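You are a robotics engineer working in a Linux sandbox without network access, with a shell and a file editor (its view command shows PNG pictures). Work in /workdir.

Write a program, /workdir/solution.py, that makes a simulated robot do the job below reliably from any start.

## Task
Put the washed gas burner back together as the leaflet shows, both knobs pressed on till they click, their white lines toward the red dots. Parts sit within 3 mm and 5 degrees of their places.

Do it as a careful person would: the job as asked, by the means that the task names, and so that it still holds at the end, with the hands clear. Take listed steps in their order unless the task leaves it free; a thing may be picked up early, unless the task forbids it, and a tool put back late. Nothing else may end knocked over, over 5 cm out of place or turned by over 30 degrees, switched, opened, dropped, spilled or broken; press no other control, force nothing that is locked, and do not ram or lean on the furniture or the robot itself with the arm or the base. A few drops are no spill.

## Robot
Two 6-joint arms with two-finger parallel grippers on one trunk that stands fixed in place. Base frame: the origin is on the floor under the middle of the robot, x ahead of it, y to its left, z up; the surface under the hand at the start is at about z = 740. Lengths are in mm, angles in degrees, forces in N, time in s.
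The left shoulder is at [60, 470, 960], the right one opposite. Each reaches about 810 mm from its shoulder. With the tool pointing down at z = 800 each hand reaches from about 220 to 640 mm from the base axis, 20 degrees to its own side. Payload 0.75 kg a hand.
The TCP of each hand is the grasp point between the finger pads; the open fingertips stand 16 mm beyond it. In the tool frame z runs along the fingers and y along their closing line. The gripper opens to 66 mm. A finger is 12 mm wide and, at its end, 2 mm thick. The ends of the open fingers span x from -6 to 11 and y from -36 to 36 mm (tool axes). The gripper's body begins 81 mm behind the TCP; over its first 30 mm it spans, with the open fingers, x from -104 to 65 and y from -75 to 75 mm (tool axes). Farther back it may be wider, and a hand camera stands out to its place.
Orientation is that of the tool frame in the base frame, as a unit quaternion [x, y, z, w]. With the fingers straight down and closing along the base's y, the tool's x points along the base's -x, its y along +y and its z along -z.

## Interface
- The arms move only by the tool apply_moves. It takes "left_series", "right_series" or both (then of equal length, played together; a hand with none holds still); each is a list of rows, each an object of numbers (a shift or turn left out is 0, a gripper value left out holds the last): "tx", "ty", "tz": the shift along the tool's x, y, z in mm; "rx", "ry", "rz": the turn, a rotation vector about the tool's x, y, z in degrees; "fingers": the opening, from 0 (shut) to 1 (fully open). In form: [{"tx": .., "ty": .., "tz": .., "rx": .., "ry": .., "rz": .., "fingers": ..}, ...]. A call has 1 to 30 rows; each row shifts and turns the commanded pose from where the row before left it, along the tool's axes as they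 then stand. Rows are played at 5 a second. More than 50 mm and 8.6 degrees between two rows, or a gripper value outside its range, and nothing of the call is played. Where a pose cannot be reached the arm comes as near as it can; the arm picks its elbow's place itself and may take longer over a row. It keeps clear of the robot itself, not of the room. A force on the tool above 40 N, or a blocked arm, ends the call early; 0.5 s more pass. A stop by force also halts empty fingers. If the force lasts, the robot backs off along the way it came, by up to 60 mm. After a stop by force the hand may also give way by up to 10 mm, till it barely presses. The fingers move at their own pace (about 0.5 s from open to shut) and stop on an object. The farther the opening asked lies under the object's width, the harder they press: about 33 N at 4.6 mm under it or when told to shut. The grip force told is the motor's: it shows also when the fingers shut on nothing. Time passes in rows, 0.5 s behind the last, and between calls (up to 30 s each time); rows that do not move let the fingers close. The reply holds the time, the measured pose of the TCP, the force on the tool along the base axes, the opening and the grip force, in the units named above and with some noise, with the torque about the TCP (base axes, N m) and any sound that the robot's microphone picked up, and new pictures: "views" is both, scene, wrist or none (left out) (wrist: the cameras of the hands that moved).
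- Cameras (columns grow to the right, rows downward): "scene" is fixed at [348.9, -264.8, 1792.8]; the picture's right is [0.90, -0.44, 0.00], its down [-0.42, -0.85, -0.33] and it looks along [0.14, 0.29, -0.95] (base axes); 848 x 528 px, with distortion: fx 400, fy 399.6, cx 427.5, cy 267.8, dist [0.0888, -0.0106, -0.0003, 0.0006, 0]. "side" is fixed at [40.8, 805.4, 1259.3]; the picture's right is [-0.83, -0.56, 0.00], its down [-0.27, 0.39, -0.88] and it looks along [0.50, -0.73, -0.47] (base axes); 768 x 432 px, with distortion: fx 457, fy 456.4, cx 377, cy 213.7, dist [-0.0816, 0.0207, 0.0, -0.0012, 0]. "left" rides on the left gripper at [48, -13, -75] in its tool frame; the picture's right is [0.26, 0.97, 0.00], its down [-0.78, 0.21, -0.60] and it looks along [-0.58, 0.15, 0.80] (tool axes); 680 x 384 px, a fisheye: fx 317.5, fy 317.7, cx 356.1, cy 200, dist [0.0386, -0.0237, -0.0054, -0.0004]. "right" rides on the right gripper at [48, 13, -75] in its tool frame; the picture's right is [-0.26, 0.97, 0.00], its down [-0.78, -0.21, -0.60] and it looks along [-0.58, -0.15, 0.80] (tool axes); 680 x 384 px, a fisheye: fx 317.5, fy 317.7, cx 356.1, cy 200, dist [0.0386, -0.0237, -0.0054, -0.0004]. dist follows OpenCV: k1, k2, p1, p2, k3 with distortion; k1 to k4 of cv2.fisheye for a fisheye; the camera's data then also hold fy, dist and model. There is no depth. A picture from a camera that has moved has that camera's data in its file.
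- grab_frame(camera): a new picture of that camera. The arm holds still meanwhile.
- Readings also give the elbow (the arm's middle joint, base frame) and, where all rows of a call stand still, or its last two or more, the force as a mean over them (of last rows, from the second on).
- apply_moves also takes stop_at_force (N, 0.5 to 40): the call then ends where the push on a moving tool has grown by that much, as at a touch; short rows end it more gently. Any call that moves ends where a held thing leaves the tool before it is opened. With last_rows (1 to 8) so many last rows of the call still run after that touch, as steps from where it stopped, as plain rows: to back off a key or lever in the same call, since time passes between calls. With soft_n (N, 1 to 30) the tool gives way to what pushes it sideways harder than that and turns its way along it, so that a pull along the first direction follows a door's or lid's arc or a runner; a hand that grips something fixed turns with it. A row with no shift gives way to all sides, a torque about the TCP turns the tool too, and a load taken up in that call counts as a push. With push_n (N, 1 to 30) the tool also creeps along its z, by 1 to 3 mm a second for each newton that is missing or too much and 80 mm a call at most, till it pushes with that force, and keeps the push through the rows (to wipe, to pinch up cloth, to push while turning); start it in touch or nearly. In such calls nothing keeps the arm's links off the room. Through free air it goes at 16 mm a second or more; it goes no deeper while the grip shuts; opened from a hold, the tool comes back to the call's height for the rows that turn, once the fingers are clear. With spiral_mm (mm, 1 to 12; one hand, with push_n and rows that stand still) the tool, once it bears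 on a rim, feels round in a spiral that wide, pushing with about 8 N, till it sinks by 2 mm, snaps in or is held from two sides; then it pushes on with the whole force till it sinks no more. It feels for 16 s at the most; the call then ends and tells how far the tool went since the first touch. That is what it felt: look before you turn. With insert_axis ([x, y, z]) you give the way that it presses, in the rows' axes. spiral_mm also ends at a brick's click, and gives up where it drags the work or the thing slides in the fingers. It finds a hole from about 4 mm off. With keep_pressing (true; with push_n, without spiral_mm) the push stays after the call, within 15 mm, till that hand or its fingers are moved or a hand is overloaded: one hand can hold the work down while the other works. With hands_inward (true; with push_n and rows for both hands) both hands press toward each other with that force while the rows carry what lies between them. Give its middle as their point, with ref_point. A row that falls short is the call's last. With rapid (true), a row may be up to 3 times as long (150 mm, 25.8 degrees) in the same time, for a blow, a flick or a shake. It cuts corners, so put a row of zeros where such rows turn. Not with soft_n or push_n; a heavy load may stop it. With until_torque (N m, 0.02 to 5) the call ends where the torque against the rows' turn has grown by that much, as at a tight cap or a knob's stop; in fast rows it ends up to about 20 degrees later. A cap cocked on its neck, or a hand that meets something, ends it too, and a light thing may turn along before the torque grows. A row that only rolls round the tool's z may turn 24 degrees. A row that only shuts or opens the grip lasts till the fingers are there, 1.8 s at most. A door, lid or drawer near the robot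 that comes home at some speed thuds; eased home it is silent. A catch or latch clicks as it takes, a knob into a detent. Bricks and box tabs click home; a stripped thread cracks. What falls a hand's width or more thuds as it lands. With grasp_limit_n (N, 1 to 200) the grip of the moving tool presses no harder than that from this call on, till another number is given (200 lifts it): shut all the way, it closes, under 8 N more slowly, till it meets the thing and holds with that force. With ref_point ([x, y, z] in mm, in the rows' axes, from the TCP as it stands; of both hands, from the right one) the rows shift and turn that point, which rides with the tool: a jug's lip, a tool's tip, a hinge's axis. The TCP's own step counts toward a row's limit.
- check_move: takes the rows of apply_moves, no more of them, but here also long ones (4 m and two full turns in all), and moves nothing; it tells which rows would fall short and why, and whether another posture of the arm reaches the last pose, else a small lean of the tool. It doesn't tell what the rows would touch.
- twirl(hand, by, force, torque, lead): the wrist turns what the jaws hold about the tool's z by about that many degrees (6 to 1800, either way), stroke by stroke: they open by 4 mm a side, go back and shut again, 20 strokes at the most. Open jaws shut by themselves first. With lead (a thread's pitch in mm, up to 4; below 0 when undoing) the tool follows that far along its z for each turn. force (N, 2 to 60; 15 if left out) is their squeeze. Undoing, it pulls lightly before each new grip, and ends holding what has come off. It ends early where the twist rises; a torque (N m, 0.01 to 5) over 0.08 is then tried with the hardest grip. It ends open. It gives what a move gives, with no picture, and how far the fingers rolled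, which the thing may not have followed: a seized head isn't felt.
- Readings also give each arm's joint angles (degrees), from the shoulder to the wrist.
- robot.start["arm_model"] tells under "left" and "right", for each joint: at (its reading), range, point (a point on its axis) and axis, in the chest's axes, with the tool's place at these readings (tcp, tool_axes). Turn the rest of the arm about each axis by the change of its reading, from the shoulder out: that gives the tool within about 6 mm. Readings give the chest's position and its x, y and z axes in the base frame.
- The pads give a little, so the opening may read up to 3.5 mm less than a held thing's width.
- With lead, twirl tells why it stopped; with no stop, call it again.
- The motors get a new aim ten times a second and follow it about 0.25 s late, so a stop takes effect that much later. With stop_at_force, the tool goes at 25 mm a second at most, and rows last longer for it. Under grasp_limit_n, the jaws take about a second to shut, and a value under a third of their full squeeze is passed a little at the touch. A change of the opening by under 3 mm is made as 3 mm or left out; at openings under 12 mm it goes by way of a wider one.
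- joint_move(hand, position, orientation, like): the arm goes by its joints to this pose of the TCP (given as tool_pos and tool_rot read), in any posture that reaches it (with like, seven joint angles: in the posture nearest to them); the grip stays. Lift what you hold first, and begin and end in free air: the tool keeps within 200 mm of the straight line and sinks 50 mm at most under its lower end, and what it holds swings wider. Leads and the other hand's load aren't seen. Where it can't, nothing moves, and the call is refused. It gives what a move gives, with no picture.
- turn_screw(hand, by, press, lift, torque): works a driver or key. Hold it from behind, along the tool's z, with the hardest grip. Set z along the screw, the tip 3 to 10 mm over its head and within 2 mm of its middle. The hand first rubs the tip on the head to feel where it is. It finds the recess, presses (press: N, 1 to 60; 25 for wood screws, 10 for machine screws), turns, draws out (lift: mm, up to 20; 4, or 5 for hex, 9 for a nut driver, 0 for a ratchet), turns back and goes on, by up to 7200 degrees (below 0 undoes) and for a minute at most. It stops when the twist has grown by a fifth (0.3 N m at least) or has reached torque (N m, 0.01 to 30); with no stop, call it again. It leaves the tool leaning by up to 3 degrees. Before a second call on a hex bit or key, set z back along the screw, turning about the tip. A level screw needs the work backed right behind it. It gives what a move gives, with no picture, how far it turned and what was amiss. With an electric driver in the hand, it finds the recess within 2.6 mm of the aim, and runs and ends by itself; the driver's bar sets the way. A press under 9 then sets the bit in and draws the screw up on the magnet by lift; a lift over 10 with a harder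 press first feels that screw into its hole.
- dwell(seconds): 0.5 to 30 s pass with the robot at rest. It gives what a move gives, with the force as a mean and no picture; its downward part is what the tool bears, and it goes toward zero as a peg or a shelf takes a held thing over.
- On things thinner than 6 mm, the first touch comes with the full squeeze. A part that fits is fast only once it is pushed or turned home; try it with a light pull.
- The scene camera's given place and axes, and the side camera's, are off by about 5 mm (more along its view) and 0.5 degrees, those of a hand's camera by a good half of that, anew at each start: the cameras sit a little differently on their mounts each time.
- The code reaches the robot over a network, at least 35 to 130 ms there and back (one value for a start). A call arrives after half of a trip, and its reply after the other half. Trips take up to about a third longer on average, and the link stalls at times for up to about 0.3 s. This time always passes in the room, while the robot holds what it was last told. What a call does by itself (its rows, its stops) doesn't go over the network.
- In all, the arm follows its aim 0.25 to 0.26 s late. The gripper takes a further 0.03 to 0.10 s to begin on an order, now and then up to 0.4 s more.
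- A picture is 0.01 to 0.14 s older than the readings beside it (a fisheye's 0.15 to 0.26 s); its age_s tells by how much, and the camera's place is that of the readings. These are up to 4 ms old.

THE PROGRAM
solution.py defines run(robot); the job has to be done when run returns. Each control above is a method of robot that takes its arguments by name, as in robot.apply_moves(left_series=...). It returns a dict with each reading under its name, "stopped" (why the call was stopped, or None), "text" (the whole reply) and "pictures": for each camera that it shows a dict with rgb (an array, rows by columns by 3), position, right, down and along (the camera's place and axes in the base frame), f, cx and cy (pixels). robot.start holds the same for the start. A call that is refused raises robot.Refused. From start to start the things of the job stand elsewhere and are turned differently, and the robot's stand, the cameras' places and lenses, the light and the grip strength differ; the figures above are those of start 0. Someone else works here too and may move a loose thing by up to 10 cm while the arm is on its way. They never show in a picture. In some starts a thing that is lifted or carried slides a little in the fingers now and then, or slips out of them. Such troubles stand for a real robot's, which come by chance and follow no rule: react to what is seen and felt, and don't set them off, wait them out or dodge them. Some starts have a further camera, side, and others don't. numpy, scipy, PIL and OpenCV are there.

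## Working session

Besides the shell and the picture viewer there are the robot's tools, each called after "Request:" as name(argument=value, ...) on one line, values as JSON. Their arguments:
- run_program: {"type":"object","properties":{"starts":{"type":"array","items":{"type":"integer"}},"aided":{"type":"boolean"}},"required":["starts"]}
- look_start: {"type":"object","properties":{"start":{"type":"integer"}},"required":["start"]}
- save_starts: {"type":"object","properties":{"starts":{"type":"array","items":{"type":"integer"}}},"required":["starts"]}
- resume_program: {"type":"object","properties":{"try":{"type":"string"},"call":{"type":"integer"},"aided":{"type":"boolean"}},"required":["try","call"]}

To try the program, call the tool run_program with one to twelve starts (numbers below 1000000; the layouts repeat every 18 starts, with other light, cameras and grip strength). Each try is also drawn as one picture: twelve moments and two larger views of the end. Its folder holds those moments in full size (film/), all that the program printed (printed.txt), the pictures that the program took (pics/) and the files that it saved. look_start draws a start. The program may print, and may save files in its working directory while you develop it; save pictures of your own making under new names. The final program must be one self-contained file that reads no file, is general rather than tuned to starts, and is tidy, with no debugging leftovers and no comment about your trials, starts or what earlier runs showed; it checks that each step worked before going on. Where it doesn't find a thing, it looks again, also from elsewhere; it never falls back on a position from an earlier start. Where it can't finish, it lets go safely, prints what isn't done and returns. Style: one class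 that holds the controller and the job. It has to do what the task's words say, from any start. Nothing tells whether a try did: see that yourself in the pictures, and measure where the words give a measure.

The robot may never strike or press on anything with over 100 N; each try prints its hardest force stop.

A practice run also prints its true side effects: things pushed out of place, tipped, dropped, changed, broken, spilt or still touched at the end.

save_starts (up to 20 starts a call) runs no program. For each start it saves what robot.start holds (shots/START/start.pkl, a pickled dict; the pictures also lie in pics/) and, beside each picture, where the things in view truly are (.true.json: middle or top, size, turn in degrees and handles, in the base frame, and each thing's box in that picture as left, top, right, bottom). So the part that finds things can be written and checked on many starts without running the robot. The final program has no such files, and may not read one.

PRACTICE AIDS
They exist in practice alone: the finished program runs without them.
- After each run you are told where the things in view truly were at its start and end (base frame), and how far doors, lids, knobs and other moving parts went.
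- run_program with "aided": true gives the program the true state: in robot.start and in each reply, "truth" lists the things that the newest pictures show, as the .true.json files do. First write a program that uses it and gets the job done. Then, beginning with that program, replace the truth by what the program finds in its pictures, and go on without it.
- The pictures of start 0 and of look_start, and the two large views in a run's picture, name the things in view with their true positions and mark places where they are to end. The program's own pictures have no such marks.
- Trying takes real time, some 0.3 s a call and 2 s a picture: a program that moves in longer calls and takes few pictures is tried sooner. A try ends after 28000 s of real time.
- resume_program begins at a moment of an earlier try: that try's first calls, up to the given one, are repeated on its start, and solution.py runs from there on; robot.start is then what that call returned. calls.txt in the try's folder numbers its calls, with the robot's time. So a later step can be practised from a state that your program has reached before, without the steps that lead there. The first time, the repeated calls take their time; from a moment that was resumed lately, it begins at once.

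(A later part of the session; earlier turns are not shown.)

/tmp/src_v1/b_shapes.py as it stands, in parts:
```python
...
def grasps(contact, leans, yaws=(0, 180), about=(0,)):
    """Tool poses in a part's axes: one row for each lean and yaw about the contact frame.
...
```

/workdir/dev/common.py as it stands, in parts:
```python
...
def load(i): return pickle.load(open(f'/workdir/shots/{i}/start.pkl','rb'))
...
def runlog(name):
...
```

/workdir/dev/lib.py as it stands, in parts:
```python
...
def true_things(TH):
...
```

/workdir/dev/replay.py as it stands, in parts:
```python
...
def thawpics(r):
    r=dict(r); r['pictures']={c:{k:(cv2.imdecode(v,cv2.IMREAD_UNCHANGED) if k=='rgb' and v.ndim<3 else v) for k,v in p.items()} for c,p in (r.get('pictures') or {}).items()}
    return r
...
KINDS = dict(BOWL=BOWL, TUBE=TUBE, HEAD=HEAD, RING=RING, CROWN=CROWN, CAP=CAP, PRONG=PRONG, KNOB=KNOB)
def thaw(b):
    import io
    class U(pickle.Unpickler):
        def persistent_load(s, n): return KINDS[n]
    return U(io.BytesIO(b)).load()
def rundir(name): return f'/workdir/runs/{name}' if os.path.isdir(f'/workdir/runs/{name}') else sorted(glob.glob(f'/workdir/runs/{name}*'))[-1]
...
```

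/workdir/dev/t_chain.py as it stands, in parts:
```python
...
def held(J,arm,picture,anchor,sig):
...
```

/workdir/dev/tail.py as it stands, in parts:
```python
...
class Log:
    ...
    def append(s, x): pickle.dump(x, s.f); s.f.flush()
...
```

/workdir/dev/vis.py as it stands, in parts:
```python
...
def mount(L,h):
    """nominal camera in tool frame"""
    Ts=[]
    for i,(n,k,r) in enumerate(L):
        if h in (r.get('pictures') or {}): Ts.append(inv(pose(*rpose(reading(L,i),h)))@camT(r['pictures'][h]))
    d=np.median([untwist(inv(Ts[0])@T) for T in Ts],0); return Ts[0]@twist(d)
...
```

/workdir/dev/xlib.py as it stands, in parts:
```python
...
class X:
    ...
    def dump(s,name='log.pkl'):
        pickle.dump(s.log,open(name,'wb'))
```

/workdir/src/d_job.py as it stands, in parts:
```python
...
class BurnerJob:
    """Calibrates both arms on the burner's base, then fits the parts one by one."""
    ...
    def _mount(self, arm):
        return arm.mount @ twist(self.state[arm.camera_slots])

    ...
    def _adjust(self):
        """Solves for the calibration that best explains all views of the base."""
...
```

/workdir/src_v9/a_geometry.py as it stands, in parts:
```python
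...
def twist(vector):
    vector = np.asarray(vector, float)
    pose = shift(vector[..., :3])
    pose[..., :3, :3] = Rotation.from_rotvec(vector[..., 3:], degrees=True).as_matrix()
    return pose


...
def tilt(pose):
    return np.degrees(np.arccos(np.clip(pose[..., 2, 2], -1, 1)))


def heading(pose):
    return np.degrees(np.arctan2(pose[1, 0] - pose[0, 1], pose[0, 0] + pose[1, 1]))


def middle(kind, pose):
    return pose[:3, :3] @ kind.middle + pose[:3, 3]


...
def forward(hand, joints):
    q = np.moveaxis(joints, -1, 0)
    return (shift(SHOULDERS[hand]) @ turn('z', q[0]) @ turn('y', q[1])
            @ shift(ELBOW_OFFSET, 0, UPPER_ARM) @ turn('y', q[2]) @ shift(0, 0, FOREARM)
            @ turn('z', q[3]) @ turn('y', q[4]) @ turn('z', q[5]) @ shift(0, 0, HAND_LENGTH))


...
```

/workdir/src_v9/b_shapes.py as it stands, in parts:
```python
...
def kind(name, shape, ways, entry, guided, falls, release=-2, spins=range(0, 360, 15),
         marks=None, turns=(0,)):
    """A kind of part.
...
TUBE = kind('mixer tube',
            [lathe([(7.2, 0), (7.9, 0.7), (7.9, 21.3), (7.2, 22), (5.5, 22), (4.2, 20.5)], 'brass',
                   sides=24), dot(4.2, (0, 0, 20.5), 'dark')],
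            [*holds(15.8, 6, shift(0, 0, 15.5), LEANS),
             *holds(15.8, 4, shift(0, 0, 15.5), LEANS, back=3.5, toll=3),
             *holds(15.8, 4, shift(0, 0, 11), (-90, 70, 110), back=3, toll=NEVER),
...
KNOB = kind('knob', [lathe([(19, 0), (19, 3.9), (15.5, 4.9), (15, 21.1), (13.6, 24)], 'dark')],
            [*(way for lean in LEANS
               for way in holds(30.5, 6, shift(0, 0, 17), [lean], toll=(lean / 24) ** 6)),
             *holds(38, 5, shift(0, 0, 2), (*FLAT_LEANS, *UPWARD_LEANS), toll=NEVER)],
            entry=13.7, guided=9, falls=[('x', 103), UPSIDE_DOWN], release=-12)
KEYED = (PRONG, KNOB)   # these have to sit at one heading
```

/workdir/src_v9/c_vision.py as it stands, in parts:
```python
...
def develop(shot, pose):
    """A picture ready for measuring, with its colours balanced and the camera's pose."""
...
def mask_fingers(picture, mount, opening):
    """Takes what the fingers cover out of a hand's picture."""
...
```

```bash
cd /workdir && cat > dev/held.py <<'E'
from replay import *
TRUE=dict(knob='gas knob')
def restore(b):
    J=BurnerJob.__new__(BurnerJob); J.__dict__.update(thaw(b))
    for p in J.parts:
        if p.spurned.shape[1]!=p.kind.grasps.size//16: p.spurned=np.zeros((2,p.kind.grasps.size//16))
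    return J
def true_state(run,L):
    ch=pickle.load(open(rundir(run)+'/check.pkl','rb')); J=restore(list(ch.values())[-1][1])
    B,_=true_things(L[0][2]['truth'])
    if B is None: B=[true_things(r['truth'])[0] for _,_,r in L if r.get('truth') and true_things(r['truth'])[0] is not None][0]
    first,w=J.prior; first=first.copy(); w=w.copy(); first[24:27]=B[:3,3]; w[24,24]=w[25,25]=w[26,26]=10
    first[27]=heading(B); w[27,27]=10
    J.prior=first,w; J._adjust(); J._adjust()
    return J.state
def build(run):
    L=runlog(run); st=true_state(run,L); out=[]
    for d in pickle.load(open(f'/workdir/dev/data/{run}.pkl','rb')):
        if d['what']!='held': continue
        J=restore(d['state']); arm=J.arms[d['arm']]; r=L[d['n']][2]
        cam=forward(arm.name,arm.joints+st[arm.joint_slots])@arm.mount@twist(st[arm.camera_slots])
        est=cam@np.linalg.inv(J._mount(arm))@d['after']; m=middle(arm.held.kind,est)
        T=[t for t in r['truth'] if t['name']==TRUE.get(d['kind'],d['kind'])]
        t=min(T,key=lambda t:np.linalg.norm(np.array(t['centre'])-m)) if T else None
        if t and np.linalg.norm(np.array(t['centre'])-m)>25: t=None
        out.append(dict(d,run=run,shot=r['pictures'][arm.name],truth=t,world=cam@np.linalg.inv(J._mount(arm))))
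    pickle.dump(out,open(f'/workdir/dev/data/{run}.held','wb'))
def load_held(pat='*'):
    return [d for f in sorted(glob.glob(f'/workdir/dev/data/{pat}.held')) for d in pickle.load(open(f,'rb'))]
def setup(d):
    J=restore(d['state']); arm=J.arms[d['arm']]
    shot=thawpics(dict(pictures=dict(a=d['shot'])))['pictures']['a']
    pic=develop(shot,d['pic_pose']); mask_fingers(pic,J._mount(arm),arm.opening); pic.arm,pic.joints=arm,arm.joints
    return J,arm,pic
def error(d,grip):
    t=d['truth']; k=[k for k in KINDS.values() if k.name==d['kind']][0]
    if not t: return np.full(5,np.nan)
    T=d['world']@grip; e=middle(k,T)-t['centre']
    yaw=np.degrees(np.arctan2(T[1,0],T[0,0]))+(-90 if k is KNOB else 0)
    tl=float(tilt(T)); tt=t['tilt']
    if k is TUBE and abs(180-tt-tl)<abs(tt-tl): tt=180-tt
    return np.r_[e,tl-tt,(yaw-t['yaw']+180)%360-180 if k in KEYED and abs(T[2,0])<.8 else 0]
if __name__=='__main__':
    for f in sorted(glob.glob('/workdir/dev/data/*.pkl')):
        if not os.path.exists(f[:-3]+'held'): build(os.path.basename(f)[:-4]); print(f)
E
cd dev; python held.py; cd ..; dev/x <<'E'
from held import *
for d in load_held('021_start18[45]'):
    if d['kind']=='pan prong':
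        J=restore(d['state']); p=J.arms[d['arm']].held
        print(d['run'][-3:],d['n'],p.grasp,'before',error(d,p.grip).round(1),'after',error(d,d['after']).round(1),d['truth'] and d['truth']['tilt'])
E
```

```text
/workdir/dev/data/021_start180.pkl
/workdir/dev/data/021_start182.pkl
/workdir/dev/data/021_start183.pkl
/workdir/dev/data/021_start184.pkl
/workdir/dev/data/021_start185.pkl
/workdir/dev/data/021_start187.pkl
/workdir/dev/data/021_start189.pkl
/workdir/dev/data/021_start192.pkl
184 452 154 before [ 0.5 -3.7 -1.   0.4 -2.2] after [ 0.9 -4.  -0.6  0.6 -2. ] 2
184 454 154 before [ 2.8 -2.9 -0.6 -0.6 -1.5] after [ 3.2 -3.  -0.   0.6 -1.5] 1
184 469 154 before [ 2.7 -2.7 -0.7  0.4 -1.1] after [ 3.3 -2.2 -0.3  1.  -1.2] 0
184 508 7 before [-1.8 -5.4 -0.6 -0.3 -0.8] after [-2.  -5.1 -1.1 -0.5 -0.7] 3
184 510 7 before [ 0.8 -3.   0.8 -1.  -0.6] after [ 0.6 -3.1  0.6 -0.6 -0.5] 1
184 526 7 before [ 0.6 -2.2  0.6 -0.7  0.3] after [ 0.6 -2.1  0.7 -0.8  0.3] 1
184 562 47 before [-2.  -6.  -0.5 -0.3 -0.3] after [-2.2 -5.4 -0.2 -1.1 -0.4] 3
184 564 47 before [ 1.8 -3.9  0.5  1.7 -0.6] after [ 1.9 -3.7  0.3  2.4 -0.6] 24
184 588 117 before [ 2.2 -1.7 -0.4  2.4 -0.2] after [ 1.4 -0.8  3.5  3.3 -0.6] 24
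184 591 117 before [ 2.5  1.3 -2.   2.8 -5.2] after [ 2.7  1.  -2.5  2.2 -4.1] 105
184 614 143 before [ 1.9 -3.5  1.8  0.8 -1.3] after [ 2.7 -2.9  0.2  0.5 -0.1] 104
184 616 143 before [ 0.7 -1.5  0.2 -0.6 -0.8] after [ 0.8 -1.4  0.3 -0.6 -0.8] 86
184 645 153 before [-0.8 -0.4  9.9 -1.9 -0.4] after [-1.3  0.2  8.8 -1.3  0.1] 86
184 648 153 before [-1.4  0.8 -0.3 -2.2  1.2] after [-2.   0.5  0.1 -2.2  1.2] 3
184 657 153 before [-2.4  0.6 -0.2 -1.5  1. ] after [-2.6  0.3 -0.3 -1.4  0.9] 2
184 666 153 before [-1.7  0.1 -0.1 -1.5  1.1] after [-1.7 -0.  -0.1 -1.4  1. ] 2
184 677 153 before [-1.6  0.1 -0.8 -1.6  0.7] after [-1.6  0.  -1.1 -1.7  0.8] 2
184 688 153 before [-1.9  0.1 -0.5 -0.4  1.5] after [-1.9  0.  -0.6 -0.4  1.5] 1
184 699 153 before [-1.8 -0.2 -1.2 -1.8  1.2] after [-1.7 -0.3 -1.4 -1.8  1.3] 2
184 709 153 before [-1.6  0.1 -1.2 -1.6  0.9] after [-1.6  0.1 -1.6 -1.4  1. ] 2
184 722 153 before [-1.5 -0.5 -1.7 -0.8  1.4] after [-1.6 -0.5 -1.5 -0.8  1.4] 2
184 734 153 before [-2.2 -0.5 -1.3 -0.3  0.5] after [-2.2 -0.6 -1.5 -0.3  0.5] 1
184 743 153 before [-2.1  0.2 -1.9 -1.6  1.3] after [-2.1  0.2 -1.9 -1.6  1.3] 2
184 754 153 before [-2.1 -0.1 -0.9 -1.6  1.3] after [-2.1 -0.1 -0.7 -1.7  1.2] 2
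184 766 153 before [-1.9  0.3 -2.1 -0.9  0.7] after [-1.5  0.  -2.2 -1.4  1. ] 2
184 778 153 before [-1.9  0.  -1.6 -1.3  1.1] after [-1.9 -0.  -1.9 -1.5  1.1] 2
184 790 153 before [-1.9 -0.1 -1.3 -1.6  0.9] after [-1.9 -0.2 -1.4 -1.6  0.9] 2
184 801 153 before [-1.6  0.  -1.4 -1.7  1.3] after [-1.5 -0.  -1.5 -1.6  1.3] 2
184 813 153 before [-2.1 -0.4 -1.6 -0.1  0.7] after [-2.  -0.5 -1.9 -0.3  0.8] 1
184 824 153 before [-1.6 -0.2 -2.7 -2.9  0.8] after [-1.2 -0.7 -2.4 -2.7  1.2] 3
184 835 153 before [-1.2 -0.9 -2.5 -1.8  1.3] after [-1.2 -0.9 -2.5 -1.7  1.3] 2
184 847 153 before [-0.9 -0.9 -2.2 -1.6  1.7] after [-0.9 -1.  -2.3 -1.6  1.7] 2
184 858 153 before [-1.3 -1.1 -2.2 -2.9  1.4] after [-1.3 -1.1 -2.1 -2.8  1.3] 3
184 875 153 before [-1.5 -1.7 -1.5 -4.8 -0.1] after [ 0.1 -3.2  2.5 -3.3  1.5] 5
184 878 153 before [-0.  -2.7  2.5 -3.9  1.1] after [ 1.6 -4.3  2.5 -0.5 -0.4] 4
184 892 153 before [ 1.7 -4.6  2.5 -2.4 -0.9] after [ 2.6 -5.4  2.2 -1.6 -0.3] 3
184 928 61 before [-0.5 -5.5 -0.1 -0.1 -0.3] after [-0.5 -5.1  0.  -0.7 -0.3] 3
184 932 61 before [ 1.9 -3.8  1.5 -0.2 -1.3] after [ 2.3 -3.6  1.4  0.  -1.3] 45
184 953 174 before [ 1.7 -1.   4.5  0.3 -0.4] after [ 0.6 -2.5  4.   0.9 -2.7] 45
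184 955 174 before [ 0.9 -4.7 -0.5 -1.3 -3. ] after [ 2.7 -4.1 -0.3 -0.3 -3.9] 2
184 965 174 before [ 2.9 -4.4 -0.6 -3.1 -4.2] after [ 3.3 -4.1 -0.4 -3.2 -4.3] 4
184 975 174 before [ 3.  -3.5 -0.7 -2.6 -3.9] after [ 3.3 -3.3 -0.6 -2.6 -4. ] 3
184 986 174 before [ 3.6 -3.8 -0.7 -2.7 -4.1] after [ 3.8 -3.7 -0.6 -2.8 -4.2] 3
184 998 174 before [ 3.8 -3.5 -0.  -1.6 -4.1] after [ 3.9 -3.4  0.  -1.6 -4.2] 3
184 1011 174 before [ 3.7 -3.2  0.1 -2.3 -3.8] after [ 3.8 -3.2  0.  -2.5 -3.9] 3
184 1023 174 before [ 3.5 -3.6  0.2 -3.1 -4.3] after [ 3.6 -3.6  0.3 -3.1 -4.3] 4
184 1034 174 before [ 3.7 -3.2 -0.  -0.6 -4.7] after [ 3.7 -3.2  0.  -0.7 -4.8] 2
184 1045 174 before [ 4.  -3.1 -0.3 -2.8 -4. ] after [ 4.  -3.1 -0.3 -2.9 -4.1] 3
184 1058 174 before [ 4.3 -3.   0.1 -2.7 -4. ] after [ 4.3 -3.   0.  -2.8 -4. ] 3
184 1071 174 before [ 3.4 -3.3  0.3 -2.8 -4.2] after [ 3.4 -3.3  0.3 -2.8 -4.2] 3
184 1082 174 before [ 3.2 -3.1 -0.5 -2.6 -4.1] after [ 3.2 -3.1 -0.5 -2.6 -4.1] 3
184 1093 174 before [ 3.4 -3.5 -0.3 -2.6 -4.8] after [ 3.4 -3.5 -0.3 -2.6 -4.9] 3
184 1105 174 before [ 4.2 -3.4  0.6 -2.8 -4.2] after [ 4.2 -3.4  0.6 -2.8 -4.3] 3
184 1116 174 before [ 3.1 -3.2 -0.4 -2.7 -4.6] after [ 3.1 -3.2 -0.4 -2.7 -4.7] 3
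184 1128 174 before [ 4.1 -2.8 -0.1 -3.5 -4.8] after [ 4.1 -2.8 -0.  -3.4 -4.9] 4
184 1139 174 before [ 3.5 -3.   0.2 -2.6 -4.8] after [ 3.5 -3.   0.2 -2.6 -4.8] 3
184 1151 174 before [ 3.6 -3.5 -0.1 -2.6 -4.9] after [ 3.7 -3.5 -0.1 -2.6 -4.9] 3
184 1162 174 before [ 3.5 -3.2 -0.2 -0.8 -4.7] after [ 3.5 -3.2 -0.1 -0.8 -4.7] 2
184 1174 174 before [ 3.4 -3.5  0.2 -2.3 -4.6] after [ 3.4 -3.6  0.2 -2.3 -4.6] 3
184 1188 174 before [ 2.3  0.2 -0.1  2.2 -3.1] after [ 2.3  0.1 -0.1  2.1 -3. ] 79
184 1211 147 before [ 0.5 -0.   3.3 -1.2 -1. ] after [  7.   -0.    7.6  -5.2 -10.3] 81
184 1213 147 before [ 2.1  2.2  5.2 -7.3  0. ] after [ 2.8  0.1  0.3 -0.7  0. ] 88
184 1248 4 before [ 2.7  3.3  0.1 -0.5  0. ] after [ 1.5  3.2  4.1 -1.8  0. ] 88
184 1251 4 before [ 1.9 -1.2  3.8 -1.8  0.5] after [ 1.8 -1.3  4.  -1.6  0.2] 2
184 1259 4 before [ 0.9 -1.   2.7 -1.2  0.1] after [ 0.9 -1.   2.9 -1.1  0.1] 2
184 1268 4 before [ 1.5 -1.5  3.4 -0.8  0.3] after [ 1.4 -1.5  3.5 -0.6  0.3] 1
184 1281 4 before [ 2.1 -1.3  3.9 -3.1 -0.5] after [ 2.  -1.2  3.7 -2.7 -0.6] 5
185 497 168 before [-4.2 -0.4  0.  -0.1 -2.6] after [-4.7 -0.3  1.1 -0.1 -1.9] 2
185 501 168 before [-4.8 -0.8  0.2 -0.7 -1.9] after [-5.2 -0.4  1.6  0.2 -1.8] 1
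185 515 168 before [-5.7 -0.3  1.5 -1.4 -0.9] after [-5.4 -0.   0.9 -1.5 -0.8] 2
185 558 5 before [-6.7 -2.   1.  -0.4 -1. ] after [-6.9 -1.8  1.3 -1.2 -0.9] 3
185 606 5 before [-6.4 -2.   0.1 -0.4 -0.8] after [ -7.7  -2.2 -11.   -0.7   1.3] 3
185 651 6 before [-6.  -1.9  0.1 -0.3 -0.3] after [-6.1 -1.4  0.4 -1.1 -0.7] 3
185 687 8 before [-6.   0.7  1.4  0.5  0. ] after [-6.2 -0.3 -1.1  0.8  0. ] 60
185 690 8 before [-3.5  1.4 -0.8  0.5  0. ] after [-1.7 -0.7 -1.7  3.1 -4.7] 0
185 700 8 before [-1.8 -1.  -1.8 -2.7 -4.7] after [-1.8 -1.1 -1.7 -2.2 -5.1] 3
185 711 8 before [-1.7 -1.5 -0.8 -1.5 -5. ] after [-1.9 -1.6 -0.7 -1.3 -5. ] 2
185 722 8 before [-2.9 -1.5 -1.2 -1.9 -4.9] after [-3.  -1.7 -1.2 -1.8 -5. ] 2
185 734 8 before [-2.2 -1.9 -1.4 -1.2 -5.7] after [-2.4 -2.1 -1.3 -1.1 -5.7] 2
185 745 8 before [-2.9 -1.8 -1.1 -1.3 -5.5] after [-3.  -1.9 -1.1 -1.3 -5.6] 2
185 756 8 before [-3.2 -1.5 -0.6 -0.8 -4.9] after [-3.2 -1.6 -0.7 -1.  -4.9] 2
185 767 8 before [-2.2 -2.  -0.8 -1.3 -5.7] after [-2.3 -2.  -0.7 -1.1 -5.6] 2
185 779 8 before [-2.3 -1.8 -1.5 -1.5 -5.3] after [-2.4 -1.8 -1.5 -1.5 -5.3] 3
185 790 8 before [-3.3 -1.7 -0.6 -1.1 -5. ] after [-3.4 -1.8 -0.7 -1.2 -5. ] 2
185 802 8 before [-3.  -1.9 -1.2 -0.9 -5.8] after [-3.1 -2.  -1.3 -0.9 -5.8] 1
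185 812 8 before [-2.7 -2.4 -0.9  0.3 -5.4] after [-2.8 -2.3 -1.   0.5 -5.3] 0
185 821 8 before [-3.2 -1.8 -0.4 -0.8 -5.1] after [-3.2 -1.8 -0.5 -0.6 -5.1] 1
185 832 8 before [-3.  -2.1 -0.8 -0.9 -5.8] after [-3.  -2.2 -1.  -1.4 -5.8] 2
185 843 8 before [-3.7 -2.4 -0.7 -0.5 -5.4] after [-3.8 -2.4 -0.7 -0.7 -5.4] 1
185 854 8 before [-3.2 -2.4 -0.9 -0.7 -5.7] after [-3.3 -2.4 -1.  -0.9 -5.6] 2
185 866 8 before [-3.2 -2.1 -1.5 -1.5 -5.7] after [-3.2 -2.2 -1.5 -1.5 -5.7] 3
185 878 8 before [-3.4 -2.3 -1.6 -0.9 -5.3] after [-3.4 -2.4 -1.7 -1.  -5.4] 2
185 889 8 before [-3.5 -2.6 -1.4 -1.5 -5.2] after [-3.5 -2.6 -1.3 -1.4 -5.2] 2
185 898 8 before [-3.8 -2.3 -0.8 -0.6 -5.6] after [-3.8 -2.3 -0.8 -0.6 -5.6] 1
185 911 8 before [-2.9 -2.1  6.  -1.5 -5.8] after [-2.9 -2.1 -0.6  0.8 -5.7] 2
185 923 8 before [-3.8 -2.6 -1.3 -1.3 -5.7] after [-3.8 -2.6 -1.4 -1.5 -5.6] 3
185 935 8 before [-3.8 -2.5 -1.5 -1.2 -5.8] after [-3.8 -2.5 -1.5 -1.3 -5.8] 2
185 947 8 before [-3.5 -2.1 -1.1 -1.6 -4.9] after [-3.5 -2.1 -1.1 -1.5 -4.9] 3
185 959 8 before [-3.7 -2.9 -1.6 -1.5 -5.7] after [-3.7 -2.9 -1.6 -1.6 -5.7] 3
185 971 8 before [-3.9 -2.8 -1.5 -1.6 -5.3] after [-3.9 -2.8 -1.5 -1.7 -5.2] 3
185 983 8 before [-4.2 -3.  -1.8 -1.5 -4.9] after [-4.2 -3.  -1.8 -1.5 -4.9] 3
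185 996 8 before [-3.4 -2.5 -1.7 -0.8 -5.1] after [-3.4 -2.5 -1.8 -1.1 -5.1] 2
185 1008 8 before [-3.9 -3.  -1.2 -0.5 -5.1] after [-3.9 -3.  -1.3 -0.6 -5.1] 2
185 1020 8 before [-3.4 -1.9 -1.4 -0.6 -5.4] after [-3.4 -1.9 -1.4 -0.8 -5.3] 2
185 1034 8 before [-7.  -2.2 -0.2 -0.4  0. ] after [-7.1 -1.9 -0.2  0.2  0. ] 78
185 1058 147 before [-2.4 -0.9  3.1 -1.1  0. ] after [-2.3 -0.5  2.7 -0.3  0. ] 79
185 1060 147 before [-4.3 -2.1 -0.3 -0.1 -0.1] after [-13.6  -6.   10.    1.7   3.1] 85
185 1090 168 before [-5.3 -9.   1.3 -0.7  0.1] after [-5.3 -9.3  2.1 -2.  -1.1] 86
185 1093 168 before [-7.4  0.9 12.4 -2.7 -1.4] after [-5.7 -2.5  4.  -1.7 -0.9] 3
185 1102 168 before [-5.3 -2.4  3.5 -3.3 -1.3] after [-5.5 -2.8  2.9 -3.5 -1.4] 4
185 1111 168 before [-5.5 -2.6  3.3 -3.4 -1.9] after [-5.6 -2.7  3.3 -3.5 -1.8] 4
185 1122 168 before [-6.1 -3.2  3.6 -3.2 -1.1] after [-6.3 -3.1  3.6 -3.5 -1. ] 4
185 1133 168 before [-6.2 -2.2  3.  -3.2 -1.2] after [-6.3 -2.3  3.1 -3.1 -1.1] 4
185 1142 168 before [-6.1 -2.7  3.  -3.5 -1.2] after [-6.2 -2.8  3.2 -3.2 -1.1] 4
185 1150 168 before [-5.8 -2.3  3.5 -3.5 -1.3] after [-5.7 -2.2  3.3 -3.4 -1.3] 5
185 1166 168 before [-5.9 -2.7  2.9 -3.4 -1.4] after [-6.  -2.8  2.7 -3.6 -1.4] 4
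185 1187 18 before [-5.5 -1.   1.6  0.   0. ] after [-6.  -1.6 -0.   1.5  0. ] 63
185 1189 18 before [-5.4  0.7 -0.1  1.1 -1.1] after [-5.4  0.6 -0.1  1.2 -1. ] 53
185 1213 127 before [-3.7  0.5  4.4  0.9 -0.8] after [-3.9  2.6  4.  -2.8  0.9] 53
185 1215 127 before [-3.2  1.3 -3.1 -3.4  0. ] after [-3.1  1.5 -2.8 -3.4  0. ] 83
185 1237 147 before [-7.4  1.7  4.9 -1.5  0. ] after [-7.6  1.1  2.8 -0.7  0. ] 82
185 1239 147 before [-6.6  1.5  0.8 -0.7  1.9] after [-6.7  1.5  0.8 -0.7  1.9] 96
185 1264 169 before [-6.6 -2.5  2.4 -0.5 -0.4] after [-5.9 -0.5  3.3  0.2 -0.8] 96
185 1267 169 before [-3.5 -1.3 -1.2  0.5 -1.2] after [-3.7 -1.2 -0.7  1.4 -1.2] 0
185 1282 169 before [-3.9 -1.2 -0.4 -0.5 -1.1] after [-4.1 -1.1 -0.1 -0.8 -1.2] 1
185 1307 232 before [-4.2 -2.  -1.8  0.7 -1.6] after [-4.1 -1.9 -0.7 -0.5 -1.3] 104
185 1310 232 before [-5.   3.4 -0.3 -0.4 -0.5] after [-5.   3.3 -0.4 -0.3 -0.4] 95
185 1356 232 before [-6.1  2.7  1.6 -2.6 -1.9] after [-5.9  3.7  0.3 -0.3 -1.1] 63
185 1384 45 before [-7.7  5.4  6.   0.3  0.1] after [-6.3  5.2  4.7 -1.2 -2.5] 62
185 1387 45 before [-6.7  0.8  4.8 -2.5 -0.3] after [-7.1  1.2  4.3  0.2 -0.2] 3
185 1394 45 before [-7.2  1.9  3.9  0.4 -0. ] after [-7.2  2.   3.8  0.2  0.1] 0
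185 1401 45 before [-8.   1.7  3.9 -0.1  0.1] after [-7.8  1.7  3.8 -0.5  0.3] 1
185 1413 45 before [-7.   0.3  4.  -1.4 -0.2] after [-7.   0.3  4.  -1.4 -0.2] 2
```

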